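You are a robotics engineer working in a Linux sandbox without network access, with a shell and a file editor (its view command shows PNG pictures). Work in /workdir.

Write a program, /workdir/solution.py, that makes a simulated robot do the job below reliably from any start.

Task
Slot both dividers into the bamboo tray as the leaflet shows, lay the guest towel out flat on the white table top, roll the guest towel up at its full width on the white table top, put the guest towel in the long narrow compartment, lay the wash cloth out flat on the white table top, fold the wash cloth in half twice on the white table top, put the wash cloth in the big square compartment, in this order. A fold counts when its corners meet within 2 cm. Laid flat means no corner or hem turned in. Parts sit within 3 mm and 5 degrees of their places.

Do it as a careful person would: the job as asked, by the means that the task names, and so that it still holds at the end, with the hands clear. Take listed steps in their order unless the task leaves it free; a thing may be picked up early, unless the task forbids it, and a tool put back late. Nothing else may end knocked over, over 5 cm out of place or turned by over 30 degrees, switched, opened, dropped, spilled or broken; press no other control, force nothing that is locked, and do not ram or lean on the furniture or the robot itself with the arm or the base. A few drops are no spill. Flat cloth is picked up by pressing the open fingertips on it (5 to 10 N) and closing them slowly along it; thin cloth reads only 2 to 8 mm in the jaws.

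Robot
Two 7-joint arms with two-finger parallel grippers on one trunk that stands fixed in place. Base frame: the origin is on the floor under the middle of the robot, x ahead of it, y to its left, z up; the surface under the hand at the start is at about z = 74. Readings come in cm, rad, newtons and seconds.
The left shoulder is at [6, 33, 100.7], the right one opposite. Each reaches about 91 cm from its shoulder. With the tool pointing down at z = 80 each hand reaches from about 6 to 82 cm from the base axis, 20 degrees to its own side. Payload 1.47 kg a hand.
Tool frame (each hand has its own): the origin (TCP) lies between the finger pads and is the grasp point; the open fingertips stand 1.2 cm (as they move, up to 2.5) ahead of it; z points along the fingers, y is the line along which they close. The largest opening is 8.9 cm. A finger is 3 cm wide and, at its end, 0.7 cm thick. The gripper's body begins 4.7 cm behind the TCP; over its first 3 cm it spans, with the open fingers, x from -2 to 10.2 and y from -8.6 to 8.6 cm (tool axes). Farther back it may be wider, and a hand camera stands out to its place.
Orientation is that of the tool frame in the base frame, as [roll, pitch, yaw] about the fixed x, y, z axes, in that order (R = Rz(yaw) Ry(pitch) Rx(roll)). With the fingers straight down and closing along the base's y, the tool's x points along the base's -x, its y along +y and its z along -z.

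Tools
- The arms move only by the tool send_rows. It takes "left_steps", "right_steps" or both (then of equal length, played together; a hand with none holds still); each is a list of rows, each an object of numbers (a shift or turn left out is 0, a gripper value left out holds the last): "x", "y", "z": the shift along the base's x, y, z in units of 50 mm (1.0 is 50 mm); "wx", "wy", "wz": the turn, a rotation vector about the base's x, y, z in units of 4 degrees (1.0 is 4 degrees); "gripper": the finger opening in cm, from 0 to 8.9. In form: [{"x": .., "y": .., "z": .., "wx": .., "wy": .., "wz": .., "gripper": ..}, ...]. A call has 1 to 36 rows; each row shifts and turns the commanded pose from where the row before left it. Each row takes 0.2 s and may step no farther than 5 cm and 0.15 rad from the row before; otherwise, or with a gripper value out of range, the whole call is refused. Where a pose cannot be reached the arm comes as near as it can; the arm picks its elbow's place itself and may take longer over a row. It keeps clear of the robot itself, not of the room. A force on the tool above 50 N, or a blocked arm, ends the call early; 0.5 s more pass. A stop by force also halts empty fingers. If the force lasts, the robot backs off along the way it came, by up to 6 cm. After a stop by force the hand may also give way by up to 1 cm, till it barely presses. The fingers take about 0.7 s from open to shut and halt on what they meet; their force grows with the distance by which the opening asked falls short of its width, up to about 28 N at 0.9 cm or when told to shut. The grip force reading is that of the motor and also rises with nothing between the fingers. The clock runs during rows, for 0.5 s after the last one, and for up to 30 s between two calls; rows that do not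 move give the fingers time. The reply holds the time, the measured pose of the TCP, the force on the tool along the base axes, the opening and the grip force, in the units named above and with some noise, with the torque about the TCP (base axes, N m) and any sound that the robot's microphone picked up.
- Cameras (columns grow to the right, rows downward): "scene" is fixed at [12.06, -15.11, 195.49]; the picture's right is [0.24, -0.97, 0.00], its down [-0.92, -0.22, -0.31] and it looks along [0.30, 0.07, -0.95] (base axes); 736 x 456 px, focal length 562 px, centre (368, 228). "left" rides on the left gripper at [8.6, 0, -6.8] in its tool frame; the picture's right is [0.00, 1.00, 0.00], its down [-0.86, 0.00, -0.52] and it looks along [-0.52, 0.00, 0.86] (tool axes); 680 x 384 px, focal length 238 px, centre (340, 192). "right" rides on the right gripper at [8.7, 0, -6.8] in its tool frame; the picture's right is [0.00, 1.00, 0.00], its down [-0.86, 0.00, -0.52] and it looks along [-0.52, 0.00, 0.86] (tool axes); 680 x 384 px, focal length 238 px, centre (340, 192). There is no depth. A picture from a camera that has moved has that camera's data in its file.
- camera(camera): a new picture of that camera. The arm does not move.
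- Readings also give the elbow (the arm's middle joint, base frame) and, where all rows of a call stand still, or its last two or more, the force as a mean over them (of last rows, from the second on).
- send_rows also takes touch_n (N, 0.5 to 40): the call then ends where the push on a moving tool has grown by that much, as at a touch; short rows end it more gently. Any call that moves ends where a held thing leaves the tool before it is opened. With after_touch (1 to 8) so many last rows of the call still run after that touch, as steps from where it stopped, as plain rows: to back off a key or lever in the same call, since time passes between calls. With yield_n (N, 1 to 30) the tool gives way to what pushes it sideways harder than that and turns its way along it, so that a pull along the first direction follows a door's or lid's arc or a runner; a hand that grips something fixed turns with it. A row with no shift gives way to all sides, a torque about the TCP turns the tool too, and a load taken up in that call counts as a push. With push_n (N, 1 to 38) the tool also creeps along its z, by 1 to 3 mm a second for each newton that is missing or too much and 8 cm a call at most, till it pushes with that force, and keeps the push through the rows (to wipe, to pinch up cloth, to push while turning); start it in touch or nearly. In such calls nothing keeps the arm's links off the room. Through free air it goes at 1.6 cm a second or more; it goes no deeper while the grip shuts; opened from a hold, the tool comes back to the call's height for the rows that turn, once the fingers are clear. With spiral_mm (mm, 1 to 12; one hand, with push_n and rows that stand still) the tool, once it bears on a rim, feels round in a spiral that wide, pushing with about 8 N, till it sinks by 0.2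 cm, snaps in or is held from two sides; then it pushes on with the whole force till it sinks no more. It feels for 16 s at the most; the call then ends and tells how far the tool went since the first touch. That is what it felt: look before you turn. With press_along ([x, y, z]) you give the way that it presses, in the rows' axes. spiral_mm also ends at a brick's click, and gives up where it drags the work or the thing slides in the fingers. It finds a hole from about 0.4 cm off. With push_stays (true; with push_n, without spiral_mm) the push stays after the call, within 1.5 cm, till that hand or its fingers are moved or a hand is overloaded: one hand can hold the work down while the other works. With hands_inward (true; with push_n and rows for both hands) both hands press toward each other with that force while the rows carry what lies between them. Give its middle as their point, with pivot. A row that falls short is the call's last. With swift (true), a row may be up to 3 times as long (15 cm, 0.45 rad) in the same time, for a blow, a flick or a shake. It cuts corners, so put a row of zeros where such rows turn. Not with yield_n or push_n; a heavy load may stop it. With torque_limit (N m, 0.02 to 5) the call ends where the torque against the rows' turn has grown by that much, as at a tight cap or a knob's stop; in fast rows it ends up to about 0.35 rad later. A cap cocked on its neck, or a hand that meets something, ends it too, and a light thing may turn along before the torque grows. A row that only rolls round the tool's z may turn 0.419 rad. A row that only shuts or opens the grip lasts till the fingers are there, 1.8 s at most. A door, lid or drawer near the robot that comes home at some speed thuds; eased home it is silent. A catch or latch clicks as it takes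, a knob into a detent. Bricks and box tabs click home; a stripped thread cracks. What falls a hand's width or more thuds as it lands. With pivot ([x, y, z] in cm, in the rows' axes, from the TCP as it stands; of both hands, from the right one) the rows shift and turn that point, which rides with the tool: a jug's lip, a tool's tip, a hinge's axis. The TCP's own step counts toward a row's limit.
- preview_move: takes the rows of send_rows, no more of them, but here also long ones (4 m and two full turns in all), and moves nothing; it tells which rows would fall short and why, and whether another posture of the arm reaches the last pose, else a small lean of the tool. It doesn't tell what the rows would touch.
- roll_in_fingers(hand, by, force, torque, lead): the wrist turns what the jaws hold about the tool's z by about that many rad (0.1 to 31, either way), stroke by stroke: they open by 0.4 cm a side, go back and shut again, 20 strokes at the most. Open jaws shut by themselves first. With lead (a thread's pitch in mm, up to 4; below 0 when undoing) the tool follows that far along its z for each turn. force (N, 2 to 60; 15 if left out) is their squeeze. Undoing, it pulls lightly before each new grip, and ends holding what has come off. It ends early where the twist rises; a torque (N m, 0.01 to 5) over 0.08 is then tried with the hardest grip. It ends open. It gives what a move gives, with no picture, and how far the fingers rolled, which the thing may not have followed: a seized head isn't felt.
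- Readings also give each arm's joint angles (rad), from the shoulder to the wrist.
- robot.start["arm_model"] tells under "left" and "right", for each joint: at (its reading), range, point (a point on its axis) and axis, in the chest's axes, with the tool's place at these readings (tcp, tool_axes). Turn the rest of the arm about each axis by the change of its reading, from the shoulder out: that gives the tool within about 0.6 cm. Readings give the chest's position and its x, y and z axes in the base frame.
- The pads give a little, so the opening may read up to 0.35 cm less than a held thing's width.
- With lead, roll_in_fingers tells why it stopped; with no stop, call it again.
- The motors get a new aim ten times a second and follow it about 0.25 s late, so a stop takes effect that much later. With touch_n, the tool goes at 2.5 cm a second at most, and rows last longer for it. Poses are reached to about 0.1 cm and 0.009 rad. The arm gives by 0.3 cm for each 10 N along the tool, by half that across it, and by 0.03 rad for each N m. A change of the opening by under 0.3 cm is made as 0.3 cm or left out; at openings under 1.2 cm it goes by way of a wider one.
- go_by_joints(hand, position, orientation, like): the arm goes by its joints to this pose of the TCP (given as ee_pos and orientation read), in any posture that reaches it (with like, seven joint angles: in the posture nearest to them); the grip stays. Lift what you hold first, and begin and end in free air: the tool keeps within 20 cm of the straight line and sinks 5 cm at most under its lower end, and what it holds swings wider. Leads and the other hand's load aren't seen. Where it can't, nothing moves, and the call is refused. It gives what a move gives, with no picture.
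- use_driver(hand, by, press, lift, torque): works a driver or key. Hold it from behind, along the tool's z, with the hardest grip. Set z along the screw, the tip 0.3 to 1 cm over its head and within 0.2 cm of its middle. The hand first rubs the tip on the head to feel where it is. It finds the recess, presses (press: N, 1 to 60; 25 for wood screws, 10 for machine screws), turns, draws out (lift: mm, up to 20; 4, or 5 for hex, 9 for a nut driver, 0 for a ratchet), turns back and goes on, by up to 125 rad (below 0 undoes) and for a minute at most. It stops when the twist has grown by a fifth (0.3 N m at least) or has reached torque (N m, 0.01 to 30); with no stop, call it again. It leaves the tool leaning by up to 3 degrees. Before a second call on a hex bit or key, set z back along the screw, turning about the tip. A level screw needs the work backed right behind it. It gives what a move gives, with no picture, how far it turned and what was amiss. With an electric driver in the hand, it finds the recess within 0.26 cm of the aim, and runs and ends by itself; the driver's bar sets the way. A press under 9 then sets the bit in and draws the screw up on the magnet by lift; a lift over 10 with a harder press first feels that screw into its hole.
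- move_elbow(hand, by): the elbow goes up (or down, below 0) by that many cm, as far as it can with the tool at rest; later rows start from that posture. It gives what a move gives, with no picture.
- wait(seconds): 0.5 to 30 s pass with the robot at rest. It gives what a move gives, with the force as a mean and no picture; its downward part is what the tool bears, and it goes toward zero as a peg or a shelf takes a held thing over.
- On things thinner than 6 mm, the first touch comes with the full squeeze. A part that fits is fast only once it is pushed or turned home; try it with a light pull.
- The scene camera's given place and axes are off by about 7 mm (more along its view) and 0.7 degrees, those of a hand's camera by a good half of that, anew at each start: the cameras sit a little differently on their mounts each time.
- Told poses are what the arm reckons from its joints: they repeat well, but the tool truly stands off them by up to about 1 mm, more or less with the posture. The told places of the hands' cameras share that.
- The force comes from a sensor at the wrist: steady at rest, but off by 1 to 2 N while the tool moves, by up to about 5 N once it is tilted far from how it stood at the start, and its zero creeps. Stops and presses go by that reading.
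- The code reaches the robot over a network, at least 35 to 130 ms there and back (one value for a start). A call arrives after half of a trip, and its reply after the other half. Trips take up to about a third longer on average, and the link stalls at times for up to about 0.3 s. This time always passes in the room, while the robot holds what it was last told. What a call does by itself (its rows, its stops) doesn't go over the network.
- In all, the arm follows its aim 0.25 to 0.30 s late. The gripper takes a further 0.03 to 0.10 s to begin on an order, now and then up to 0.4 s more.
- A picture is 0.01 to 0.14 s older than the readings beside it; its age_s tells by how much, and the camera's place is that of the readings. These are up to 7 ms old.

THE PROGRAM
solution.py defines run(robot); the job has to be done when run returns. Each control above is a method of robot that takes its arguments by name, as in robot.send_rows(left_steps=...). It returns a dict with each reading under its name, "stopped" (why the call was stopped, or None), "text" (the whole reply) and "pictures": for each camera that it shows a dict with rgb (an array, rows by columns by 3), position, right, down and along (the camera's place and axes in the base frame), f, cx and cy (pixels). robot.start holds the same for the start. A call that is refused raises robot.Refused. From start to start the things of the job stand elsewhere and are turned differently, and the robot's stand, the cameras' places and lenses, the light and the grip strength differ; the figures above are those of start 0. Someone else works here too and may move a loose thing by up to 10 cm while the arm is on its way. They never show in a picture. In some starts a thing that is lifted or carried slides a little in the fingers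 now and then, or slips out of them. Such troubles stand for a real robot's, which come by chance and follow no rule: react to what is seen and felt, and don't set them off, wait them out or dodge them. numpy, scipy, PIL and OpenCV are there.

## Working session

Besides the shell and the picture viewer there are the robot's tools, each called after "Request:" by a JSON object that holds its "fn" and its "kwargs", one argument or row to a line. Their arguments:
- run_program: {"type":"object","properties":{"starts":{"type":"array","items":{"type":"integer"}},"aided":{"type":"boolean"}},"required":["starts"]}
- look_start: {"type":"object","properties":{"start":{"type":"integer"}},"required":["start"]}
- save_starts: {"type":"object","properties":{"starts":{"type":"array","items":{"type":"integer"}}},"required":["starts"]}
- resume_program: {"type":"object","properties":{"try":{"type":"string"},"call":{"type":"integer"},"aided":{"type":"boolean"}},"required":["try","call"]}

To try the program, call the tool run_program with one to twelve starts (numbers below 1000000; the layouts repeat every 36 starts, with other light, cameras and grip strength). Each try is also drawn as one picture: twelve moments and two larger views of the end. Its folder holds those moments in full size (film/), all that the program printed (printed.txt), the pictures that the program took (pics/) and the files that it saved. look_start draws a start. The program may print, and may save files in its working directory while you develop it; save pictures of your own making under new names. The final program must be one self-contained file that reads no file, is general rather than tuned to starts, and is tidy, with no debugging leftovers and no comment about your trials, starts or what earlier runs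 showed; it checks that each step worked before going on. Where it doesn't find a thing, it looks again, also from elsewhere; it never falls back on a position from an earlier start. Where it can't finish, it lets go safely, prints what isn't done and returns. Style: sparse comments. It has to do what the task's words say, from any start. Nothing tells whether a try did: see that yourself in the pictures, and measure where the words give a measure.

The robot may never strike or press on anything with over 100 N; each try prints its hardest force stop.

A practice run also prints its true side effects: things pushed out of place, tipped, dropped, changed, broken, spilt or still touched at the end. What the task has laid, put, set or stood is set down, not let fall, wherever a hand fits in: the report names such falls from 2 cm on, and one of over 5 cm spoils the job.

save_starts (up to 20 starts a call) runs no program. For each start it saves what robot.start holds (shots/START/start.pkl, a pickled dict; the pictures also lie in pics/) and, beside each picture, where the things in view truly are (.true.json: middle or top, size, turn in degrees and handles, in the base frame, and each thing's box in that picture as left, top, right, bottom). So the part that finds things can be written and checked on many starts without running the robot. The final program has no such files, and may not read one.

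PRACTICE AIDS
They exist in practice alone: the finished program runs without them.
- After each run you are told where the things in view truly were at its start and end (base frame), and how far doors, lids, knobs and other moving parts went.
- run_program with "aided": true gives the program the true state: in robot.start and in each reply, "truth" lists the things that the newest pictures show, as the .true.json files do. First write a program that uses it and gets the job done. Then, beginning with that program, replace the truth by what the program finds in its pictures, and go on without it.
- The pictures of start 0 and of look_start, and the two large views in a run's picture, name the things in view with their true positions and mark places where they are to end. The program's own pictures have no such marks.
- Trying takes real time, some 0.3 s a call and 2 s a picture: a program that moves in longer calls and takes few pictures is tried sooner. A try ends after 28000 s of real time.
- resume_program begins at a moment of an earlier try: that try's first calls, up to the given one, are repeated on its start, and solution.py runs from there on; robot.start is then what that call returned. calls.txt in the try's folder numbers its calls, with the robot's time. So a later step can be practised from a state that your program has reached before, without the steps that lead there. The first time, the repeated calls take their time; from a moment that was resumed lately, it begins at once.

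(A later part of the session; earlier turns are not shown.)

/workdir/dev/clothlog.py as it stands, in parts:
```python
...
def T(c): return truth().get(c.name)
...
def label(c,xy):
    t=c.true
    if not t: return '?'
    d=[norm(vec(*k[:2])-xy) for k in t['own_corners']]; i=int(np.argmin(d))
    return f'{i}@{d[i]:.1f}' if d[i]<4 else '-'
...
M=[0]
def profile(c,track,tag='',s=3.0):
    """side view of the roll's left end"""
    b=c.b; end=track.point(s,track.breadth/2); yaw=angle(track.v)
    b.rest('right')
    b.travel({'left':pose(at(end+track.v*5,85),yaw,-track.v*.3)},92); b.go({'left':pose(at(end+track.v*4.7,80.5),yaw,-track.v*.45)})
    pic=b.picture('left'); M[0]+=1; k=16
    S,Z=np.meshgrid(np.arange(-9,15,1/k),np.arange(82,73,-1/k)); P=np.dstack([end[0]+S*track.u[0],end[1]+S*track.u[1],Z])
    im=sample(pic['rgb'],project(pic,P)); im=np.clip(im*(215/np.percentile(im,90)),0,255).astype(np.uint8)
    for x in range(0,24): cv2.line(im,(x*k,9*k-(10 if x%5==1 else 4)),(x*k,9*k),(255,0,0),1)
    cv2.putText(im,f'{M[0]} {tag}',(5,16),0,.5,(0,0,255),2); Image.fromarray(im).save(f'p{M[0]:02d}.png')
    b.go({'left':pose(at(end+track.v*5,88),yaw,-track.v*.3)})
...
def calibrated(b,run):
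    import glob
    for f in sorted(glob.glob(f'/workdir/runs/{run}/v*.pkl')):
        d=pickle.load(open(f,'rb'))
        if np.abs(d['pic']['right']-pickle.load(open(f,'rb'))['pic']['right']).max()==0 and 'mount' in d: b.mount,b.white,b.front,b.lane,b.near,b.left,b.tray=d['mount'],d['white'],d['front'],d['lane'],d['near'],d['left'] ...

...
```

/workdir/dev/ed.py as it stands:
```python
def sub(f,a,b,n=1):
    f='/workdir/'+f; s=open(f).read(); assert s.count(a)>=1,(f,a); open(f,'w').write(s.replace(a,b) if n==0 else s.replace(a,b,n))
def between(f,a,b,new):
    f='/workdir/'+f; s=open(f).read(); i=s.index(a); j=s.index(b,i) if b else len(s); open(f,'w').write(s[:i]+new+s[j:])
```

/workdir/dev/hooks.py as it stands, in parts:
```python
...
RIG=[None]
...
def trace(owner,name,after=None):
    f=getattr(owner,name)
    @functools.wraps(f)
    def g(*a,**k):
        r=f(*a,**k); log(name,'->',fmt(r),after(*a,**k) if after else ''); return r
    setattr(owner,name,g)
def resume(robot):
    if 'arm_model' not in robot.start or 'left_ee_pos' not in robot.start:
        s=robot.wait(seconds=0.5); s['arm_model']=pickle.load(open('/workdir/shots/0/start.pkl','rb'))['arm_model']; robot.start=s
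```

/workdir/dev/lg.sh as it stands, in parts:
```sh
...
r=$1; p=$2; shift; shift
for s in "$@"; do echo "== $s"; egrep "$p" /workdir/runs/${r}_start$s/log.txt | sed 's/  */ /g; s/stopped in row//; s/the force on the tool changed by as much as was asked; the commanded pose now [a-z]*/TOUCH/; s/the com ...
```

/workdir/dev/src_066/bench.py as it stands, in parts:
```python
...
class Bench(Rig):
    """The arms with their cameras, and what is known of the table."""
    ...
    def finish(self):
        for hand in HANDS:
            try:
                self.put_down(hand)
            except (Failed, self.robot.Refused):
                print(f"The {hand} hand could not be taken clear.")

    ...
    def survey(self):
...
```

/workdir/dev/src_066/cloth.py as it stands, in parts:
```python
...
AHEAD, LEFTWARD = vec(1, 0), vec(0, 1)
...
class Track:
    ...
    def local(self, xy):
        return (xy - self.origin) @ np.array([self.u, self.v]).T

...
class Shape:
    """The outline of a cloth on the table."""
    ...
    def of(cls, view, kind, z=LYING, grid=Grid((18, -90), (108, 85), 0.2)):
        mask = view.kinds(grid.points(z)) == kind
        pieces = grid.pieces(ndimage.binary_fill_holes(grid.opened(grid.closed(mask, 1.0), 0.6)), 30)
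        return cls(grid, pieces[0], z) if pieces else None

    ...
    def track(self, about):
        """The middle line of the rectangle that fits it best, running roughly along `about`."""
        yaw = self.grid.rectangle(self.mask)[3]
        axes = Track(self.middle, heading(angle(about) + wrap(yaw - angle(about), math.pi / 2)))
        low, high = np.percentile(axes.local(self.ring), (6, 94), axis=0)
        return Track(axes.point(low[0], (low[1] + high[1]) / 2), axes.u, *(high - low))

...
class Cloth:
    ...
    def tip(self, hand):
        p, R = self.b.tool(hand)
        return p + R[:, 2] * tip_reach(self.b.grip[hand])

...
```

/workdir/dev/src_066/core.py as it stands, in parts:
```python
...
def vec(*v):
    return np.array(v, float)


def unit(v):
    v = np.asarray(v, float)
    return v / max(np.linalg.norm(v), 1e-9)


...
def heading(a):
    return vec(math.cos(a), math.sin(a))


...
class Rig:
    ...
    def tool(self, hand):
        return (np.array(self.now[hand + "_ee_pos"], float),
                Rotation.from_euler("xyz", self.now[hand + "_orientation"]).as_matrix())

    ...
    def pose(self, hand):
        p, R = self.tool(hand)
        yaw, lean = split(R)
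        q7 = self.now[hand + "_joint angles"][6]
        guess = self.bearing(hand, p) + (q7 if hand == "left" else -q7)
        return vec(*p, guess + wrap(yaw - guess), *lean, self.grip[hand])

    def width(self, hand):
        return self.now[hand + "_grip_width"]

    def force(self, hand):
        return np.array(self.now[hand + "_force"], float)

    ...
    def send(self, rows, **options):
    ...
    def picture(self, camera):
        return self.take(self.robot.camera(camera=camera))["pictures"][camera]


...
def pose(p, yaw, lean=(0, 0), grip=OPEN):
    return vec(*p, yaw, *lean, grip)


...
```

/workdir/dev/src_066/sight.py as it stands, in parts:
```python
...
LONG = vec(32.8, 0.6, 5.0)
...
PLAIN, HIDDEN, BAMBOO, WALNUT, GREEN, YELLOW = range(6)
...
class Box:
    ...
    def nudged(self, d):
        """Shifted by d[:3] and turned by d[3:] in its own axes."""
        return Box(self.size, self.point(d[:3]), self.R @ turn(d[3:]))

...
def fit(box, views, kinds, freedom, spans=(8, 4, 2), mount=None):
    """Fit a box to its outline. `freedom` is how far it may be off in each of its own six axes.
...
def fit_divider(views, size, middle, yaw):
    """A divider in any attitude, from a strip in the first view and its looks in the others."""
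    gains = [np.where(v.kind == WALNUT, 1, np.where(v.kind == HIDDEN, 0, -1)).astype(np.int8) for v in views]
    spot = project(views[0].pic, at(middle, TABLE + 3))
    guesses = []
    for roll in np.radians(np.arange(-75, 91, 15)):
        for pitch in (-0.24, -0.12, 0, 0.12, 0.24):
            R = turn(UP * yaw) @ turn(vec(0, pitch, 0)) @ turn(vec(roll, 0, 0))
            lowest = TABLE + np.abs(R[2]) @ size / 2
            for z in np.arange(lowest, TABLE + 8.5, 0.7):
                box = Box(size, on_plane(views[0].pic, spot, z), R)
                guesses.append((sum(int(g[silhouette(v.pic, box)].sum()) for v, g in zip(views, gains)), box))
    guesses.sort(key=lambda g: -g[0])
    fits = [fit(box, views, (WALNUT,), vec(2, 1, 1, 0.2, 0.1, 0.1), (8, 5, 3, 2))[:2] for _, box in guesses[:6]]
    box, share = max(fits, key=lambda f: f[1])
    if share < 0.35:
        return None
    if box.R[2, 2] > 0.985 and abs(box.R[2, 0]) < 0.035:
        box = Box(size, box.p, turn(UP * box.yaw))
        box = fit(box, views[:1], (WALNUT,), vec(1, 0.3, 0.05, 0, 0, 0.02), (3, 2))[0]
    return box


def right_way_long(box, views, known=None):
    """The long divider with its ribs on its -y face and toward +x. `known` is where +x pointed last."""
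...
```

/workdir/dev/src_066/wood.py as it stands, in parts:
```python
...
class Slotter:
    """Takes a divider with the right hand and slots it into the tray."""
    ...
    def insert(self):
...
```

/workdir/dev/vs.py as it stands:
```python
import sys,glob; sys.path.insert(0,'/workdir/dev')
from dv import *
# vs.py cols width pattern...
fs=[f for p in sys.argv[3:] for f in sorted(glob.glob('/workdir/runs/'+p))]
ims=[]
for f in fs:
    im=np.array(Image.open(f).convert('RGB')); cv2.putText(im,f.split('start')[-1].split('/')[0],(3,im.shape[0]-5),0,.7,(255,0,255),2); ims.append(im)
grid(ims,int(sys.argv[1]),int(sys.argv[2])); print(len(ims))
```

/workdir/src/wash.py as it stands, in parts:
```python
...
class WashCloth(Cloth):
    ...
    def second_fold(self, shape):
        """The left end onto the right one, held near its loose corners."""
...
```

View /workdir/dev/a.png

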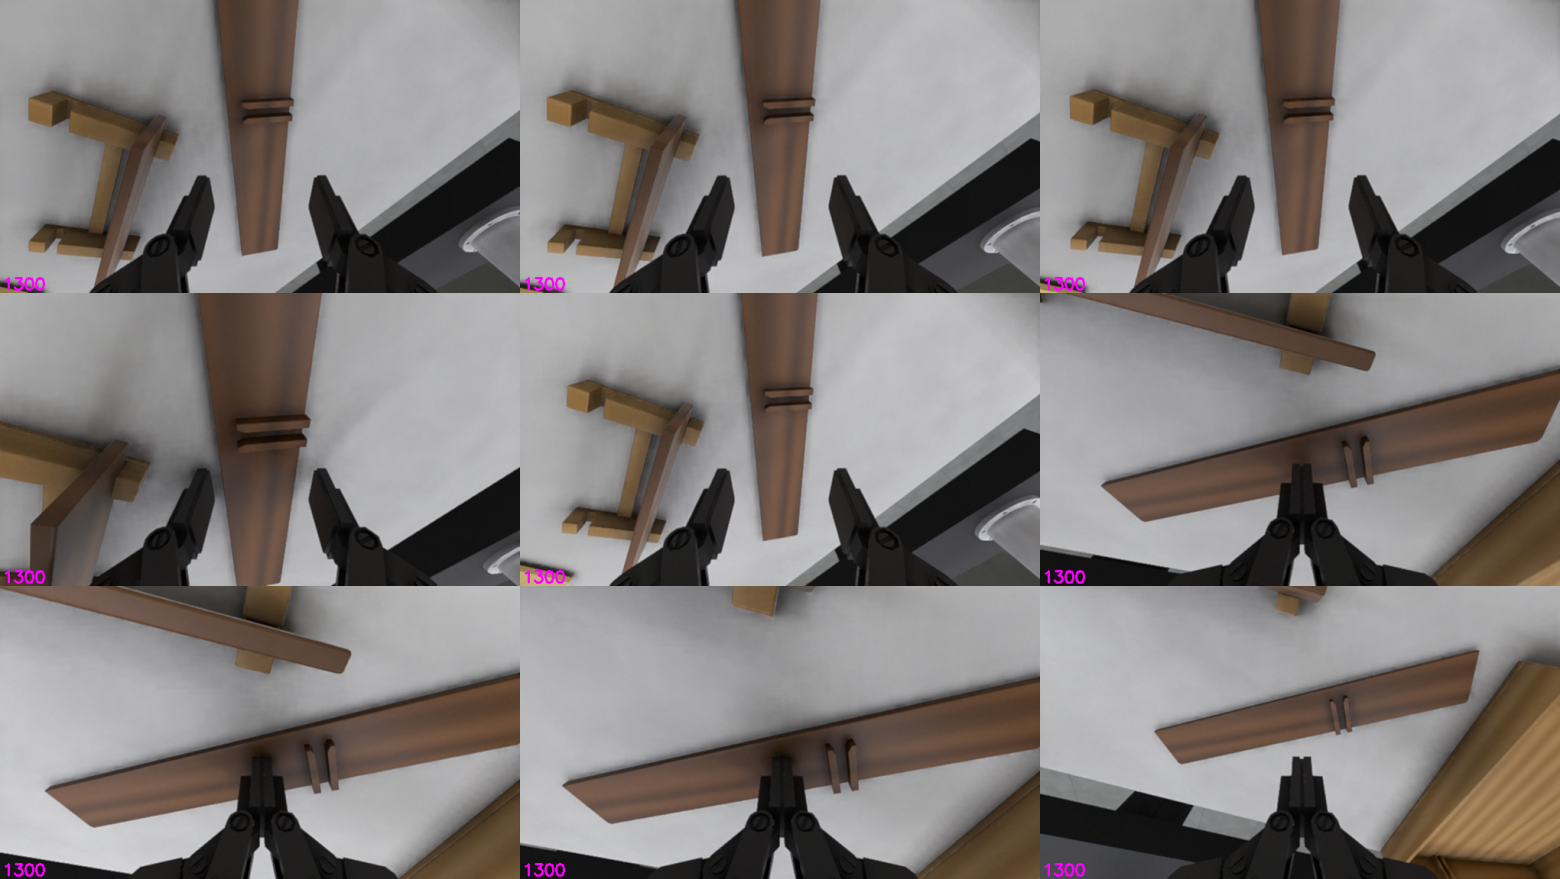

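```bash
cd /workdir; sed -n '1,/^def fit_divider/p' src/sight.py
```

```text
from core import *

# ---------------------------------------------------------------- seeing

TABLE = 74.0
TRAY = vec(30.8, 34.2, 4.5)
WALL = 0.6
LONG = vec(32.8, 0.6, 5.0)
SHORT = vec(19.3, 0.6, 5.0)
CROSS = vec(-5.0, 3.8)  # where the dividers meet, in the tray's frame
PLAIN, HIDDEN, BAMBOO, WALNUT, GREEN, YELLOW = range(6)


def remount(pic, mount):
    """The picture's camera, shifted by mount[:3] and turned by mount[3:] in its own axes."""
    axes = np.array([pic["right"], pic["down"], pic["along"]], float).T
    new = axes @ turn(mount[3:])
    return {**pic, "position": np.array(pic["position"]) + axes @ mount[:3],
            "right": new[:, 0], "down": new[:, 1], "along": new[:, 2]}


def sample(image, px, border=0, nearest=False):
    px = np.asarray(px, np.float32)
    flat = px.reshape(-1, 1, 2) if px.ndim != 3 else px
    out = cv2.remap(image, flat[..., 0], flat[..., 1], cv2.INTER_NEAREST if nearest else cv2.INTER_LINEAR,
                    borderMode=cv2.BORDER_CONSTANT, borderValue=border)
    return out.reshape(px.shape[:-1] + image.shape[2:])


def colours(rgb):
    """Per pixel: log red/green, log green/blue and log brightness."""
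    f = np.log(cv2.GaussianBlur(rgb.astype(np.float32), (0, 0), 0.8) + 3)
    return np.stack([f[..., 0] - f[..., 1], f[..., 1] - f[..., 2], f[..., 1]], -1)


class Grid:
    """A patch of the table seen from above: rows along x, columns along y."""

    def __init__(self, low, high, step):
        self.low, self.step = np.asarray(low, float), step
        self.xy = np.stack(np.meshgrid(np.arange(low[0], high[0], step), np.arange(low[1], high[1], step),
                                       indexing="ij"), -1)

    def points(self, z):
        return np.dstack([self.xy, np.full(self.xy.shape[:2], z)])

    @classmethod
    def around(cls, xy, radius, step):
        return cls(xy[:2] - radius, xy[:2] + radius, step)

    def cell(self, xy):
        return ((np.asarray(xy) - self.low) / self.step)[..., ::-1]

    def disc(self, diameter):
        n = int(diameter / self.step) | 1
        return cv2.getStructuringElement(cv2.MORPH_ELLIPSE, (n, n))

    def opened(self, mask, diameter):
        return cv2.morphologyEx(mask.astype(np.uint8), cv2.MORPH_OPEN, self.disc(diameter)) > 0

    def closed(self, mask, diameter):
        return cv2.morphologyEx(mask.astype(np.uint8), cv2.MORPH_CLOSE, self.disc(diameter)) > 0

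    def area(self, mask):
        return float(mask.sum()) * self.step ** 2

    def pieces(self, mask, least):
        labels, count = ndimage.label(mask, np.ones((3, 3)))
        sizes = np.bincount(labels.ravel())[1:] * self.step ** 2
        return [labels == k + 1 for k in np.argsort(-sizes) if sizes[k] >= least]

    def rectangle(self, mask):
        """Middle, length, breadth and heading of the smallest rectangle round the mask."""
        c, (a, b), degrees = cv2.minAreaRect(self.xy[mask].astype(np.float32))
        return vec(*c), max(a, b), min(a, b), math.radians(degrees + (0 if a >= b else 90))


WHOLE = Grid((15, -100), (115, 85), 0.3)


def white_of(pic):
    spots = project(pic, Grid((45, -60), (90, 45), 1.5).points(TABLE))
    seen = sample(colours(pic["rgb"]), spots).reshape(-1, 3)
    return np.median(seen[seen[:, 2] > 4], 0)[:2]


class View:
    """A picture whose pixels are sorted by material."""

    def __init__(self, pic, white, mount):
        self.raw, self.pic = pic, remount(pic, mount)
        c = colours(pic["rgb"])
        a, b, self.light = c[..., 0] - white[0], c[..., 1] - white[1], c[..., 2]
        self.tint = np.hypot(a, b)
        self.level = np.percentile(self.light[self.tint < 0.1], 80)
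        rgb = cv2.GaussianBlur(pic["rgb"].astype(np.float32), (0, 0), 0.6)
        self.warmth = rgb[..., 0] - rgb[..., 2] * np.float32(math.exp(white.sum()))
        self.shade = -rgb[..., 1]
        kind = np.full(a.shape, PLAIN, np.uint8)
        kind[self.light < self.level - 1.0] = HIDDEN
        lit = c[..., 2] + np.maximum(a, 0) > self.level - 1.75
        kind[lit & (self.tint > 0.21) & (a > 0) & (b > 0)] = BAMBOO
        kind[lit & (a > 0.14) & (b > 0.04) & (b < np.maximum(2 * a - 0.19, 1.05 * a))] = WALNUT
        kind[lit & (b > 0.22) & (a < 0.39 * b)] = YELLOW
        kind[lit & (a < -0.1) & (b > -0.02) & (b < -1.5 * a)] = GREEN
        self.kind = kind

    def kinds(self, pts):
        return sample(self.kind, project(self.pic, pts), HIDDEN, nearest=True)

    def hide(self, box, margin):
        self.kind[silhouette(self.pic, box, margin)] = HIDDEN

    def upright(self, grid, kinds, heights):
        """Where these materials fill all these heights, as far as this view can tell."""
        return np.all([np.isin(self.kinds(grid.points(z)), kinds) for z in heights], 0)

    def ripple(self, middle, along, half=1.1):
        """How much the brightness changes along a short line; None where it is out of sight."""
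        line = middle + np.linspace(-half, half, 23)[:, None] * along
        if (self.kinds(line) == HIDDEN).mean() > 0.5:
            return None
        return float(np.abs(np.diff(sample(self.light, project(self.pic, line)))).sum())


class Box:
    SIGNS = np.array([[x, y, z] for x in (-1, 1) for y in (-1, 1) for z in (-1, 1)], float)

    def __init__(self, size, p, R):
        self.size, self.p, self.R = size, np.asarray(p, float), R

    @classmethod
    def standing(cls, size, xy, yaw, foot=TABLE):
        return cls(size, at(xy, foot + size[2] / 2), turn(UP * yaw))

    @property
    def yaw(self):
        return angle(self.R[:, 0])

    def point(self, local):
        return self.p + np.asarray(local, float) @ self.R.T

    def corners(self):
        return self.point(self.SIGNS * self.size / 2)

    def nudged(self, d):
        """Shifted by d[:3] and turned by d[3:] in its own axes."""
        return Box(self.size, self.point(d[:3]), self.R @ turn(d[3:]))

    def reversed(self):
        return self.nudged(vec(0, 0, 0, 0, 0, math.pi))


def outline(view, box, span, kinds):
    """Points of the box's outline, where the picture has them, their normals, and how many were in sight."""
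    local = Box.SIGNS * box.size / 2
    hull = cv2.convexHull(project(view.pic, box.corners()).astype(np.float32), returnPoints=False)[:, 0]
    inner = project(view.pic, box.p)
    points, normals = [], []
    for i, j in zip(hull, np.roll(hull, -1)):
        u, v = project(view.pic, box.point(local[[i, j]]))
        count = int(np.clip(norm(v - u) / 4, 5, 40))
        n = perp(unit(v - u))
        points += [local[i] + (local[j] - local[i]) * t for t in np.linspace(0, 1, count + 4)[2:-2]]
        normals += [n * np.sign(n @ (u - inner))] * count
    points, normals = np.array(points), np.array(normals)
    px = project(view.pic, box.point(points))
    t = np.arange(-span - 3, span + 3.01, 0.5)
    lines = px[:, None] + t[None, :, None] * normals[:, None]
    kind = sample(view.kind, lines, HIDDEN, nearest=True)
    mine, behind = np.isin(kind, kinds), (kind == PLAIN) | (kind == BAMBOO) & (BAMBOO not in kinds)
    on_wood = (kind[:, -6:] == BAMBOO).all(1, keepdims=True) & (BAMBOO not in kinds)
    behind &= (kind == BAMBOO) == on_wood
    signal = np.where(on_wood, sample(view.shade, lines), sample(view.warmth, lines))
    fall = np.pad(signal[:, :-2] - signal[:, 2:], ((0, 0), (1, 1))).clip(0)
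    edge = np.where(mine[:, 2:-10] & behind[:, 11:-1] & behind[:, 12:], fall[:, 6:-6], 0)
    best = (edge * np.exp(-0.5 * (t[6:-6] / span) ** 2)).argmax(1)
    row = np.arange(len(px))
    near = best[:, None] + 6 + np.arange(-4, 5)
    weight = fall[row[:, None], near] ** 2
    offset = (weight * t[near]).sum(1) / np.maximum(weight.sum(1), 1e-6)
    good = edge[row, best] > 3
    in_sight = (good | np.isin(kind[:, len(t) // 2 + np.array([-4, 6])], (PLAIN, BAMBOO, WALNUT)).all(1)).sum()
    return points[good], (px + offset[:, None] * normals)[good], normals[good], in_sight


def fit(box, views, kinds, freedom, spans=(8, 4, 2), mount=None):
    """Fit a box to its outline. `freedom` is how far it may be off in each of its own six axes.

    With `mount`, the camera's mount is fitted too. Returns the box, the share of the outline that agrees
    and the mount."""
    first, freedom = box, np.asarray(freedom, float)
    spread = np.r_[freedom, np.repeat([0.5, 0.008], 3) * (mount is not None)]
    free, state = spread > 0, np.zeros(12)

    def misses(x, found):
        state[free] = x * spread[free]
        moved_box, out = first.nudged(state[:6]), []
        for view, (points, px, normals, _) in zip(views, found):
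            pic = view.pic if mount is None else remount(view.raw, state[6:])
            out.append(((project(pic, moved_box.point(points)) - px) * normals).sum(1))
        return np.concatenate(out)

    if mount is not None:
        state[6:] = mount
    x = state[free] / spread[free]
    for span in spans:
        found = [outline(view, box, span, kinds) for view in views]
        if sum(len(f[0]) for f in found) < 8:
            return box, 0.0, mount
        for _ in range(4):
            error = misses(x, found)
            J = np.stack([misses(x + 1e-3 * e, found) - error for e in np.eye(len(x))], 1) * 1e3
            weight = 1 / (1 + (error / (0.25 * span)) ** 2)
            x = x - np.linalg.solve(J.T * weight @ J + np.eye(len(x)), J.T * weight @ error + x)
        error = misses(x, found)
        box = first.nudged(state[:6])
        if mount is not None:
            for view in views:
                view.pic = remount(view.raw, state[6:])
    close = max(1.0, 0.15 * views[0].pic["f"] / norm(box.p - views[0].pic["position"]))
    return box, (np.abs(error) < close).sum() / max(sum(f[3] for f in found), 40), state[6:].copy()


WOOD = (BAMBOO, WALNUT)
SLIDING = vec(3, 3, 0, 0, 0, 0.2)


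def table_edges(view):
    """The x of the table's near edge and the y of its left edge."""
    grid = Grid((15, -10), (85, 90), 0.25)
    light = sample(view.light, project(view.pic, grid.points(TABLE)), float(view.level))
    plain = view.kinds(grid.points(TABLE)) == PLAIN
    bright = np.where(plain, light > view.level - 0.33, np.nan)
    x, y = grid.xy[:, 0, 0], grid.xy[0, :, 1]

    def share(patch, axis):
        return np.nansum(patch, axis) / np.maximum(np.isfinite(patch).sum(axis), 1)

    near = x[(share(bright[:, y < 42], 1) < 0.5) & (x < 50)]
    left = y[(share(bright[x > 50], 0) < 0.5) & (y > 35)]
    return (near.max() if len(near) else None), (left.min() if len(left) else None)


def find_tray(view):
    mask = WHOLE.opened(WHOLE.closed(view.upright(WHOLE, WOOD, (TABLE + 0.5, TABLE + 4.3)), 1.5), 9)
    fits = []
    for piece in WHOLE.pieces(mask, 400):
        middle, _, _, yaw = WHOLE.rectangle(piece)
        for a in (yaw, yaw + math.pi / 2):
            fits.append(fit(Box.standing(TRAY, middle, a), [view], WOOD, vec(3, 3, 0.3, 0.01, 0.01, 0.2), (16, 8, 4))[:2])
    box, share = max(fits, key=lambda f: f[1], default=(None, 0))
    return Box.standing(TRAY, box.p, box.yaw) if share > 0.45 else None


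def right_way_tray(tray, views):
    """The tray or the tray turned end for end, whichever has its three slots where they belong."""
    x, y, _ = TRAY / 2 - WALL - 0.45
    slots = [(vec(CROSS[0], y, 2), 0), (vec(CROSS[0], -y, 2), 0), (vec(x, CROSS[1], 2), 1)]
    options = (tray, tray.reversed())
    seen = [[v.ripple(b.point(place), b.R[:, axis]) for b in options] for v in views for place, axis in slots]
    scores = np.mean([pair for pair in seen if None not in pair] or [[0, 0]], 0)
    return options[scores.argmax()] if scores.max() > 2 * scores.min() else None


def silhouette(pic, box, margin=0):
    mask = np.zeros(pic["rgb"].shape[:2], np.uint8)
    corners = Box(box.size + 2 * margin, box.p, box.R).corners()
    hull = cv2.convexHull(np.clip(project(pic, corners) * 8, -3e4, 3e4).astype(np.int32))
    return cv2.fillConvexPoly(mask, hull, 1, shift=3) > 0


def strips(view, length, grid, allowed):
    """Places and headings of dark wooden strips of about this length, the likeliest first."""
    mask = (view.kinds(grid.points(TABLE + 3)) == WALNUT) & allowed(grid.xy)
    field = cv2.dilate(mask.astype(np.float32), np.ones((2, 2)))
    field += 0.08 * np.minimum(ndimage.distance_transform_edt(mask) * grid.step, 2.5).astype(np.float32)
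    t = np.arange(-0.68 * length, 0.68 * length, grid.step)
    weights = np.clip((length / 2 - np.abs(t)) / (0.08 * length), -1, 1)
    half, angles, scores = len(t) // 2 + 1, np.radians(np.arange(0, 180, 2)), []
    for a in angles:
        kernel = np.zeros((2 * half + 1,) * 2, np.float32)
        np.add.at(kernel, tuple(np.round(half + t * heading(a)[:, None] / grid.step).astype(int)), weights)
        scores.append(cv2.filter2D(field, -1, kernel / weights.clip(0).sum(), borderType=cv2.BORDER_CONSTANT))
    best, which, found = np.max(scores, 0), np.argmax(scores, 0), []
    while best.max() > 0.6 and len(found) < 3:
        cell = np.unravel_index(best.argmax(), best.shape)
        found.append((grid.xy[cell], angles[which[cell]]))
        best[np.linalg.norm(grid.xy - grid.xy[cell], axis=-1) < 8] = 0
    return found


def fit_divider(views, size, middle, yaw):
```

```bash
cd /workdir; cat > /tmp/e.py <<'EOF'
import sys; sys.path.insert(0,'/workdir/dev')
from ed import *
sub('src/sight.py','''        box = fit(box, views[:1], (WALNUT,), vec(1, 0.3, 0.05, 0, 0, 0.02), (3, 2))[0]
''','''        box = fit(box, views[:1], (WALNUT,), vec(1, 0.3, 0.05, 0, 0, 0.02), (3, 2))[0]
    elif abs(box.R[2, 2]) < 0.35:
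        box = box.nudged(vec(0, 0, 0, math.atan(box.R[2, 2] / box.R[2, 1]), 0, 0))
        box = fit(box, views, (WALNUT,), vec(1, 0.2, 0.5, 0, 0.02, 0.02), (3, 2))[0]
''')
EOF
python3 /tmp/e.py; python3 - <<'EOF'
import sys; sys.path[:0]=['/workdir/src']
from sight import *
R=Rotation.from_matrix(np.array([[.63,-.13,.76],[-.77,-.11,.62],[0,-.98,-.17]])).as_matrix()
b=Box(LONG,vec(0,0,0),R); print(b.nudged(vec(0,0,0,math.atan(R[2,2]/R[2,1]),0,0)).R.round(2))
EOF
grep -H "passed its limit" runs/0[4-6]*/log.txt | sed 's/  */ /g; s/array//g; s/stopped in row//; s/the force on the tool passed its limit at//; s/(the readings are from after the//' | cut -c6-230
cat > solution.py <<'EOF'
import sys; sys.path[:0]=['/workdir/dev']
from clothlog import *
for n in ('locate','pick_standing','pick_lying','slot','seated','drag','run'): trace(Slotter,n)
def run(robot):
    resume(robot); b=Bench(robot); RIG[0]=b
    b.survey()
    s=Slotter(b,LONG,'long divider'); s.pointing=vec(*heading(math.radians(-80)),0)
    s.run(); b.finish()
EOF
```

```text
[[ 0.63  0.    0.77]
 [-0.77 -0.    0.63]
 [ 0.   -1.    0.  ]]
040_start0/log.txt:[19 698s] STOP {}  6 (right hand):  50 N  (([62.78, 23.33, 87.21]), ([ 0.4, 0.3, -0.6]))
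042_start0/log.txt:[38 921s] STOP {}  22 (right hand):  50 N (the readings are from after th (([40.56, 9.26, 76.5 ]), ([-0.6, -0.7, 3.1]))
059_start19/log.txt:[167 388s] STOP {'push_n': 6}  4 (left hand):  50 N  (([41.38, 21.43, 76.58]), ([-0.7, 1.1, 3.2])) (([41.99, 0.64, 76.59]), ([-0.6, -0.8, 2.8]))
060_start64/log.txt:[122 298s] STOP {}  3 (right hand):  53 N  (([34.86, 14.21, 76.3 ]), ([-25.1, 3.7, 21.6])) (([34.93, -6.69, 76.32]), ([-18.8, -1.5, 12.4]))
060_start79/log.txt:[104 245s] STOP {}  3 (left hand):  53 N  (([34.98, 24.51, 76.37]), ([-7.1, 0.1, 7. ])) (([40.14, 3.76, 76.91]), ([-0.6, 1.2, 1. ]))
062_start0/log.txt:[206 511s] STOP {'push_n': 6}  5 (left hand):  50 N  (([41.96, 35.69, 76.76]), ([ 0.6, -0.3, 2.1])) (([41.72, 14.73, 76.74]), ([0.4, 0.1, 2.2]))
063_start5/log.txt:[200 479s] STOP {'push_n': 6}  6 (left hand):  50 N  (([42.59, 34.87, 76.7 ]), ([-0.4, -0.5, 3.7])) (([42.23, 13.99, 76.82]), ([ 0.6, -0.3, 2.7]))
064_start23/log.txt:[124 310s] STOP {'push_n': 6}  5 (left hand):  50 N  (([36.86, 38.85, 76.63]), ([-0.9, -0.1, 3. ])) (([37.67, 17.96, 76.73]), ([ 0.8, -0.9, 1.8]))
067_start1309/log.txt:[401 928s] STOP {'push_n': 6}  5 (left hand):  50 N  (([36.97, 19.68, 76.73]), ([1.8, 0.4, 2.3])) (([37.87, -1.21, 76.74]), ([-0.3, -0.2, 1.4]))
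067_start1315/log.txt:[304 656s] STOP {'push_n': 6}  5 (left hand):  50 N  (([37.25, 13.81, 76.69]), ([1.3, 0.2, 3.5])) (([35.88, -6.84, 76.79]), ([ 0. , -0.3, 3.2]))
```

Request:
{"fn": "resume_program", "kwargs": {
  "try": "067_start1300",
  "call": 42,
  "aided": true
}}

```text
start 1300: the program ran to its end; ended at 213 s after 81 calls; force stops 0; side effects: none; picture: runs/069_start1300/film.png
truly, at the start (base frame, cm): bamboo tray middle [54.8, -59.0, 76.2], turned -75.0 degrees; long divider middle [67.0, -10.5, 76.9], turned -80.0 degrees; short divider middle [62.4, -11.3, 76.9], turned -80.0 degrees; guest towel middle [48.7, 22.0, 76.2], its own corners [[37.5, 18.1, 74.5], [51.7, 12.2, 76.8], [61.2, 11.9, 74.4], [40.8, 24.8, 78.7]], 28% lying open; white table top top [69.0, -15.0, 74.0], turned -90.0 degrees; long narrow compartment top [52.2, -49.3, 74.6], turned -75.0 degrees; wash cloth middle [76.2, 11.2, 76.0], its own corners [[81.3, -0.6, 74.3], [78.8, 12.7, 74.2], [79.7, 21.6, 74.3], [65.2, 7.1, 74.8]], 32% lying open; big square compartment top [49.9, -65.6, 74.6], turned -75.0 degrees
truly, at the end (base frame, cm): bamboo tray middle [55.0, -59.0, 76.2], turned -75.0 degrees; long divider middle [53.8, -54.6, 77.1], turned 15.0 degrees; short divider middle [62.4, -11.3, 76.9], turned -80.0 degrees; guest towel middle [48.7, 22.0, 76.2], its own corners [[37.5, 18.1, 74.5], [51.7, 12.2, 76.8], [61.2, 11.9, 74.4], [40.8, 24.8, 78.7]], 28% lying open; white table top top [69.0, -15.0, 74.0], turned -90.0 degrees; long narrow compartment top [52.4, -49.3, 74.6], turned -75.0 degrees; wash cloth middle [76.2, 11.2, 76.0], its own corners [[81.3, -0.6, 74.3], [78.8, 12.7, 74.2], [79.7, 21.6, 74.3], [65.2, 7.1,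 74.8]], 32% lying open; big square compartment top [50.0, -65.6, 74.6], turned -75.0 degrees
```

```bash
cd /workdir; cut -c1-200 runs/069_start1300/log.txt
```

```text
[31 118s] locate -> Box([ 56.09 -22.47  74.2 ],-50.8) 
[48 166s] pick_lying -> True 
[73 197s] slot -> True 
[79 208s] seated -> True 
[79 208s] run -> None 
```

```bash
cd /workdir; sed -n 119,126p runs/064_start23/calls.txt; cat > solution.py <<'EOF'
import sys; sys.path[:0]=['/workdir/dev']
from clothlog import *
def run(robot):
    resume(robot); b=Bench(robot); RIG[0]=b
    grip=round(b.width('left'),1); R=b.tool('left')[1]; u=unit(R[:2,1])*np.sign(R[0,1])
    def st(tag):
        for h in HANDS: print(tag,h,b.pose(h),b.width(h),b.force(h),b.now[h+'_wrist_torque'],np.round(b.now[h+'_joint angles'],2),b.now[h+'_elbow'])
    st('a'); Image.fromarray(b.picture('left')['rgb']).save('p01.png')
    shift=u*grip/2
    closing = [{"gripper": float(g), "x": shift[0] / 30, "y": shift[1] / 30} for g in np.linspace(grip, 0, 7)[1:]]
    r=b.send({h: [{"gripper": grip}] * 2 + closing + [{}] for h in HANDS}, push_n=6)
    print(b.now['text'][:700]); st('b'); Image.fromarray(b.picture('left')['rgb']).save('p02.png')
EOF
```

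```text
119 295.8 s send_rows
120 295.8 s camera
121 302.9 s send_rows
122 305.7 s send_rows
123 308.6 s send_rows
124 310.0 s send_rows
125 313.0 s send_rows
126 317.8 s send_rows
```

Request:
{"fn": "resume_program", "kwargs": {
  "try": "064_start23",
  "call": 123,
  "aided": true
}}

```text
start 23: the program ran to its end; ended at 311 s after 3 calls; force stops 0; side effects: wash cloth is still touched; picture: runs/070_start23/film.png
truly, at the start (base frame, cm): bamboo tray middle [52.6, -50.1, 76.2], turned -82.0 degrees; long divider middle [60.9, -4.1, 76.9], turned -77.0 degrees; short divider middle [56.4, -5.1, 76.9], turned -77.0 degrees; guest towel middle [45.6, 36.1, 76.2], its own corners [[34.5, 32.1, 74.4], [48.2, 26.7, 77.2], [57.9, 26.0, 74.9], [37.0, 38.7, 78.6]], 29% lying open; white table top top [64.0, 0.0, 74.0], turned -90.0 degrees; long narrow compartment top [51.2, -40.1, 74.6], turned -82.0 degrees; wash cloth middle [71.8, 27.1, 75.9], its own corners [[77.2, 15.3, 74.3], [74.1, 28.7, 74.2], [73.8, 38.1, 74.3], [60.7, 22.5, 74.8]], 33% lying open; big square compartment top [46.8, -56.0, 74.6], turned -82.0 degrees; divider rack middle [59.0, -5.3, 74.9], turned -77.0 degrees
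truly, at the end (base frame, cm): bamboo tray middle [52.6, -50.1, 76.2], turned -82.0 degrees; long divider middle [60.9, -4.1, 76.9], turned -77.0 degrees; short divider middle [56.4, -5.1, 76.9], turned -77.0 degrees; guest towel middle [78.8, 58.3, 75.7], its own corners [[68.6, 47.3, 74.6], [81.4, 49.2, 77.5], [91.6, 50.5, 74.7], [70.0, 61.3, 77.3]], 34% lying open; white table top top [64.0, 0.0, 74.0], turned -90.0 degrees; long narrow compartment top [51.2, -40.1, 74.6], turned -82.0 degrees; wash cloth middle [50.0, 29.1, 74.4], its own corners [[40.3, 15.6, 74.5], [39.0, 41.2, 77.4], [62.7, 43.5, 74.3], [63.7, 15.6, 74.5]], 90% lying open; big square compartment top [46.8, -56.0, 74.6], turned -82.0 degrees; divider rack middle [59.0, -5.3, 74.9], turned -77.0 degrees
a left [36.54 38.78 76.56  1.62  0.1   0.    5.04] 5.04 [ 0.1 -0.6  1. ] [0.03, 0.0, 0.02] [-1.23 -0.16  1.17  2.87  0.58  0.28  1.  ] [9.58, 28.81, 129.88]
a right [37.61 17.78 76.56 -1.52  0.1   0.    4.88] 4.88 [-0.1 -0.6  0.6] [-0.01, 0.04, 0.02] [ 1.4   0.7  -0.41  1.74  0.28  0.71  2.39] [12.0, -11.1, 119.9]
t: 311.2
left_ee_pos: [39.11, 38.92, 76.81]
left_orientation: [3.037, -0.003, 1.616]
left_force: [0.3, -0.6, 2.0]
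left_wrist_torque: [0.03, -0.1, 0.02]
left_grip_width: 0.48
left_grasp_force: 22.9
left_joint angles: [-1.436, -0.075, 1.323, 2.81, 0.304, 0.255, 1.215]
left_elbow: [10.93, 31.4, 130.01]
right_ee_pos: [40.16, 18.11, 76.71]
right_orientation: [-3.042, 0.004, -1.52]
right_force: [-1.4, -0.3, 5.9]
right_wrist_torque: [0.08, 0.01, 0.02]
right_grip_width: 0.64
right_grasp_force: 10.2
right_joint angles: [1.346, 0.745, -0.408, 1.662, 0.284, 0.738, 2.36]
right_elbow: [13.3, -10.58, 119.01]
left joints allow a turn about the tool's z of: [4.363, -2.443]
right joints allow a turn about th
b left [39.11 38.92 76.81  1.62  0.1   0.01  0.  ] 0.48 [ 0.3 -0.6  2. ] [0.03, -0.1, 0.02] [-1.44 -0.08  1.32  2.81  0.3   0.26  1.22] [10.93, 31.4, 130.01]
b right [40.16 18.11 76.71 -1.52  0.1   0.01  0.  ] 0.64 [-1.4 -0.3  5.9] [0.08, 0.01, 0.02] [ 1.35  0.74 -0.41  1.66  0.28  0.74  2.36] [13.3, -10.58, 119.01]
```

```bash
cd /workdir; ls dev/*.py | tr '\n' ' '; for d in runs/066_* runs/065_*; do echo $d; egrep 'FOLD1|TIDY' $d/log.txt | head -2 | cut -c1-170; done
```

```text
dev/build.py dev/cloth_v1.py dev/clothlog.py dev/drv_flat.py dev/drv_full.py dev/drv_wood.py dev/dv.py dev/ed.py dev/f1.py dev/f1chk.py dev/f1pics.py dev/folds.py dev/hooks.py dev/midarc.py dev/midchk.py dev/midchk2.py dev/mont.py dev/off.py dev/padchk.py dev/padsum.py dev/rows.py dev/sheet.py dev/sm.py dev/t_div.py dev/t_flat.py dev/t_pinch.py dev/t_wood.py dev/tab.py dev/vs.py dev/x_fold.py dev/x_pad.py dev/x_roll.py dev/x_stow.py dev/x_two.py runs/066_start1260
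[147 338s] FOLD1 True 13.8x28.0 gap0.8 [-0.4 -0.7] [-0.5 -0.5]
[159 370s] TIDY True [ 14.3  11.5   2.4   2.4  14.6   1.  159.6] max 2.3 s[0.6 0.  0.1 2. ] t[0.8 1.1 0.7 0. ]
runs/066_start1262
[131 320s] FOLD1 True 13.8x28.0 gap0.7 [ 0.  -1.4] [ 0.1 -0.7]
[143 352s] TIDY True [ 14.1  12.    1.7   1.8  14.4   0.9 162.2] max 1.4 s[0.7 0.  0.2 1.4] t[0.4 0.3 0.2 0. ]
runs/066_start1263
[116 270s] FOLD1 True 14.0x28.0 gap0.9 [-0.2 -0.7] [ 0.3 -0.5]
[128 305s] TIDY True [ 14.2  11.8   1.8   2.   13.8   0.5 131. ] max 1.6 s[0.6 0.  0.1 1.5] t[0.2 0.  0.2 0.7]
runs/066_start1264
[94 215s] FOLD1 True 13.7x28.0 gap0.8 [-0.2 -0.8] [-1.4 -0.9]
[106 249s] TIDY False [ 14.3  11.8   2.1   2.1  14.4   1.7 157.6] max 2.4 s[0.8 0.2 0.  1.8] t[0.3 1.8 1.3 0. ]
runs/066_start1265
[136 332s] FOLD1 True 13.7x28.0 gap0.8 [ 0.  -0.7] [-0.9 -0.4]
[148 363s] TIDY True [ 14.3  12.2   1.7   1.8  14.    0.7 164.8] max 1.5 s[0.9 0.6 0.  1.4] t[0.  0.9 0.5 0.1]
runs/066_start1266
[86 195s] FOLD1 True 13.9x28.1 gap1.2 [-0.3 -1.5] [-1.3 -1.1]
[98 230s] TIDY True [ 13.9  12.4   1.1   1.1  13.9   0.9 168. ] max 1.8 s[1.2 0.  0.3 0.8] t[0.  1.4 0.6 0.6]
runs/066_start1268
runs/066_start1270
[129 299s] FOLD1 True 13.5x28.3 gap0.8 [ 0.4 -2. ] [ 0.  -0.9]
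[141 332s] TIDY True [ 14.3  12.5   1.5   1.5  14.4   1.2 172.5] max 1.5 s[1.  0.  0.8 1.4] t[0.3 0.4 0.3 0. ]
runs/066_start1272
[111 254s] FOLD1 True 13.8x28.2 gap0.8 [ 0.7 -1.6] [-0.1 -0.8]
[123 288s] TIDY True [ 14.   12.3   1.4   1.4  14.2   0.3 165.1] max 1.5 s[0.8 0.  0.2 1.5] t[0.3 0.3 0.  0.1]
runs/066_start1274
[115 257s] FOLD1 True 13.9x28.4 gap0.9 [ 0.6 -1.2] [-1.1 -0.9]
[127 290s] TIDY False [ 15.2  12.2   2.6   4.   14.4   1.2 147.1] max 1.7 s[1.7 0.7 0.  1.7] t[0.  1.1 0.3 0.2]
runs/066_start1277
[129 298s] FOLD1 True 13.7x28.1 gap1.0 [ 0.1 -1.1] [-1.7 -1.1]
[141 330s] TIDY True [ 14.1  11.8   2.    2.   14.4   1.3 155.8] max 2.3 s[1.1 0.1 0.  1.7] t[0.  1.9 1.  0.3]
runs/066_start1281
[106 246s] FOLD1 False 14.0x28.5 gap1.9 [ 1.  -1.7] [ 0.  -1.4]
[118 279s] TIDY True [ 13.9  12.3   1.    1.7  14.2   0.8 148.9] max 2.0 s[1.4 0.  1.3 1.3] t[0.  0.  0.  1.5]
runs/065_start1224
[111 258s] FOLD1 False 13.8x28.5 gap1.5 [ 0.  -1.3] [-1.8 -1.3]
[170 424s] FOLD1 True 14.3x28.2 gap1.4 [ 1.8 -1.9] [ 0.  -1.2]
runs/065_start1225
runs/065_start1226
[148 345s] FOLD1 True 13.7x28.0 gap0.6 [-0.1 -0.6] [-0.5 -0.5]
[160 377s] TIDY False [ 13.9  11.3   2.2   3.3  14.4   1.1 148.9] max 2.2 s[0.5 0.  0.6 2.1] t[0.3 0.8 0.6 0. ]
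runs/065_start1227
[150 354s] FOLD1 True 13.8x28.2 gap0.9 [ 0.5 -1.5] [ 0.  -0.9]
[162 388s] TIDY True [ 14.4  13.1   0.9   1.   14.1   0.7 176.3] max 1.2 s[1.2 0.4 0.  0.8] t[0.3 0.3 0.  0.8]
runs/065_start1228
[113 267s] FOLD1 True 13.9x27.5 gap0.8 [ 0.2 -1.7] [ 0.1 -0.4]
[125 300s] TIDY True [ 13.7  11.7   1.4   1.4  14.4   1.2 147.5] max 1.5 s[0.4 0.  0.3 1.5] t[0.5 0.4 0.8 0. ]
runs/065_start1229
[106 238s] FOLD1 True 14.1x28.2 gap1.1 [ 1.6 -1.6] [ 0.4 -1.1]
[118 270s] TIDY True [ 14.4  12.3   1.7   2.2  13.9   0.5 141.7] max 2.0 s[1.7 0.6 0.  1.6] t[0.4 0.  0.7 1.7]
runs/065_start1230
[106 239s] FOLD1 True 13.9x28.2 gap0.8 [ 0.8 -1.1] [-0.8 -0.7]
[118 271s] TIDY False [ 14.4  11.9   2.2   2.4  13.7   0.5 119.2] max 2.0 s[1.1 0.4 0.  1.8] t[0.  0.9 0.6 1.3]
runs/065_start1232
[113 265s] FOLD1 True 13.8x27.9 gap0.8 [ 0.4 -1.1] [ 0.1 -0.6]
[125 297s] TIDY True [ 14.2  11.9   2.    2.   14.2   1.  161.3] max 1.5 s[0.8 0.2 0.  1.5] t[0.1 0.1 0.1 0. ]
runs/065_start1234
[102 218s] FOLD1 True 14.0x28.2 gap1.3 [ 1.1 -1.3] [-1.4 -1. ]
[114 250s] TIDY False [ 14.3  11.8   2.1   5.7  13.8   0.6 127.4] max 1.6 s[1.2 0.1 0.  1.3] t[0.  1.2 0.5 1.2]
runs/065_start1235
[165 410s] FOLD1 True 13.9x28.0 gap0.7 [ 0.1 -1.1] [ 0.2 -0.5]
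[177 446s] TIDY False [ 14.4  11.3   2.7   3.8  13.8   0.4 143.1] max 2.6 s[0.6 0.  0.  2.6] t[0.1 0.  0.2 0.5]
runs/065_start1238
[143 346s] FOLD1 True 13.6x27.9 gap0.5 [ 0.1 -0.9] [ 0.2 -0.5]
[155 380s] TIDY True [ 14.1  12.2   1.5   1.6  13.7   0.6 160.3] max 1.4 s[0.7 0.2 0.  1.4] t[0.1 0.  0.4 0.5]
runs/065_start1239
[135 324s] FOLD1 True 13.8x28.1 gap1.0 [ 1. -1.] [ 0.6 -0.7]
[147 359s] TIDY True [ 14.4  12.7   1.4   1.7  13.9   0.6 159.6] max 1.3 s[1.  0.1 0.  0.8] t[0.6 0.  0.3 1.1]
```

```bash
cd /workdir; cat > dev/x_sec.py <<'EOF'
from clothlog import *
def begin(robot,run):
    resume(robot); b=Bench(robot); RIG[0]=b; calibrated(b,run); c=WashCloth(b)
    c.view=b.see('right'); c.place=vec(*T(c)['centre'][:2]) if 'centre' in T(c) else None
    sh=Shape.of(c.view,c.kind,TABLE+.7); c.place=sh.middle
    k=np.array(T(c)['own_corners']); l=np.argsort(-k[:,1]); nl,fl=sorted(l[:2],key=lambda i:-k[i,2]); nr,fr=sorted(l[2:],key=lambda i:-k[i,2]); c.order=[nl,nr,fl,fr]
    return b,c,sh
def state(c,tag,track):
    b=c.b; b.send({'left':[{}]}); im=b.picture('left')['rgb']; M[0]+=1
    im=im[60:384,130:550].copy(); cv2.putText(im,tag,(4,18),0,.65,(255,0,0),2); Image.fromarray(im).save(f'p{M[0]:02d}.png')
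    nl,nr,fl,fr=np.array(T(c)['own_corners'])[c.order]; st=np.array([fr,nr,nl,fl]); loc=track.local(st[:,:2])
    print(tag,'s',loc[:,0].round(1),'t',loc[:,1].round(1),'z',(st[:,2]-74).round(1),'tip',track.local(c.tip('left')[:2]).round(1),round(c.tip('left')[2]-74,1),b.width('left'),b.force('left'))
EOF
cat > solution.py <<'EOF'
import sys; sys.path[:0]=['/workdir/dev']
from x_sec import *
def run(robot):
    b,c,sh=begin(robot,'066_start1272'); track=sh.track(-LEFTWARD)
    _st=Cloth.stroke; n=[0]
    def stroke(c,track,spots,stations,speed,sideways=True):
        for s in stations:
            _st(c,track,spots,[s],speed,sideways); n[0]+=1; state(c,f'{n[0]} '+' '.join('%.1f'%v for v in s),track)
    Cloth.stroke=stroke
    c.second_fold(sh); print(open('log.txt').read()[-200:])
EOF
```

```text
(no output)
```

Request:
{"fn": "resume_program", "kwargs": {
  "try": "066_start1272",
  "call": 111,
  "aided": true
}}

```text
start 1272: the program crashed; ended at 259 s after 2 calls; force stops 0; side effects: none; picture: runs/071_start1272/film.png
truly, at the start (base frame, cm): bamboo tray middle [50.0, -46.8, 76.2], turned 5.0 degrees; long divider middle [61.3, -9.8, 76.9], turned -74.0 degrees; short divider middle [56.9, -11.1, 76.9], turned -74.0 degrees; guest towel middle [43.6, 32.7, 76.2], its own corners [[32.5, 28.4, 74.4], [44.0, 22.9, 77.3], [57.7, 23.8, 74.4], [35.3, 35.2, 79.1]], 28% lying open; white table top top [64.0, -5.0, 74.0], turned -90.0 degrees; long narrow compartment top [40.0, -47.6, 74.6], turned 5.0 degrees; wash cloth middle [72.4, 24.6, 76.1], its own corners [[81.7, 14.8, 74.3], [74.0, 26.9, 74.3], [71.8, 35.1, 74.8], [65.6, 18.2, 74.8]], 30% lying open; big square compartment top [55.5, -52.9, 74.6], turned 5.0 degrees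; divider rack middle [59.5, -11.1, 74.9], turned -74.0 degrees
truly, at the end (base frame, cm): bamboo tray middle [50.0, -46.8, 76.2], turned 5.0 degrees; long divider middle [61.3, -9.8, 76.9], turned -74.0 degrees; short divider middle [56.9, -11.1, 76.9], turned -74.0 degrees; guest towel middle [78.5, 54.2, 75.7], its own corners [[67.5, 42.7, 74.6], [77.8, 43.4, 76.5], [92.6, 48.2, 74.6], [70.1, 56.7, 77.4]], 35% lying open; white table top top [64.0, -5.0, 74.0], turned -90.0 degrees; long narrow compartment top [40.0, -47.6, 74.6], turned 5.0 degrees; wash cloth middle [45.4, 22.1, 74.6], its own corners [[52.2, 8.1, 75.2], [51.6, 35.1, 74.8], [50.9, 36.7, 74.3], [52.3, 8.9, 74.6]], 53% lying open
Traceback (most recent call last):
  File "solution.py", line 10, in run
    c.second_fold(sh); print(open('log.txt').read()[-200:])
    ~~~~~~~~~~~~~^^^^
  File "/workdir/src/wash.py", line 51, in second_fold
    self.raise_edge(shape, track, {"left": side}, bite, 0.14, 0)
    ~~~~~~~~~~~~~~~^^^^^^^^^^^^^^^^^^^^^^^^^^^^^^^^^^^^^^^^^^^^^
  File "/workdir/src/wash.py", line 14, in raise_edge
    begin = self.scoop(shape, track, sides, bite, tilt) - draw
            ~~~~~~~~~~^^^^^^^^^^^^^^^^^^^^^^^^^^^^^^^^^
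  File "/workdir/src/cloth.py", line 261, in scoop
    if not self.pinch(pinches, self.outward(track, spots), grip, shift=(track.u * grip / 2).tolist()):
           ~~~~~~~~~~^^^^^^^^^^^^^^^^^^^^^^^^^^^^^^^^^^^^^^^^^^^^^^^^^^^^^^^^^^^^^^^^^^^^^^^^^^^^^^^^
  File "/workdir/dev/clothlog.py", line 32, in pinch
    draw(c,c.shape,p); r=_pinch(c,p,y,*a,**k); log('pinch',[(label(c,p[h].corner.xy) if p[h].corner else h[0],c.b.width(h),round(norm(c.b.pose(h)[4:6]),2)) for h in p]); return r
           ^^^^^^^
AttributeError: 'WashCloth' object has no attribute 'shape'
```

```bash
cd /workdir; python3 dev/vs.py 4 390 '071_start1272/p[01]*.png' '071_start1272/m*.png'
```

```text
Traceback (most recent call last):
  File "/workdir/dev/vs.py", line 8, in <module>
    grid(ims,int(sys.argv[1]),int(sys.argv[2])); print(len(ims))
    ~~~~^^^^^^^^^^^^^^^^^^^^^^^^^^^^^^^^^^^^^^^
  File "/workdir/dev/dv.py", line 158, in grid
    h=max(i.shape[0] for i in ims); out=[]
ValueError: max() iterable argument is empty
```

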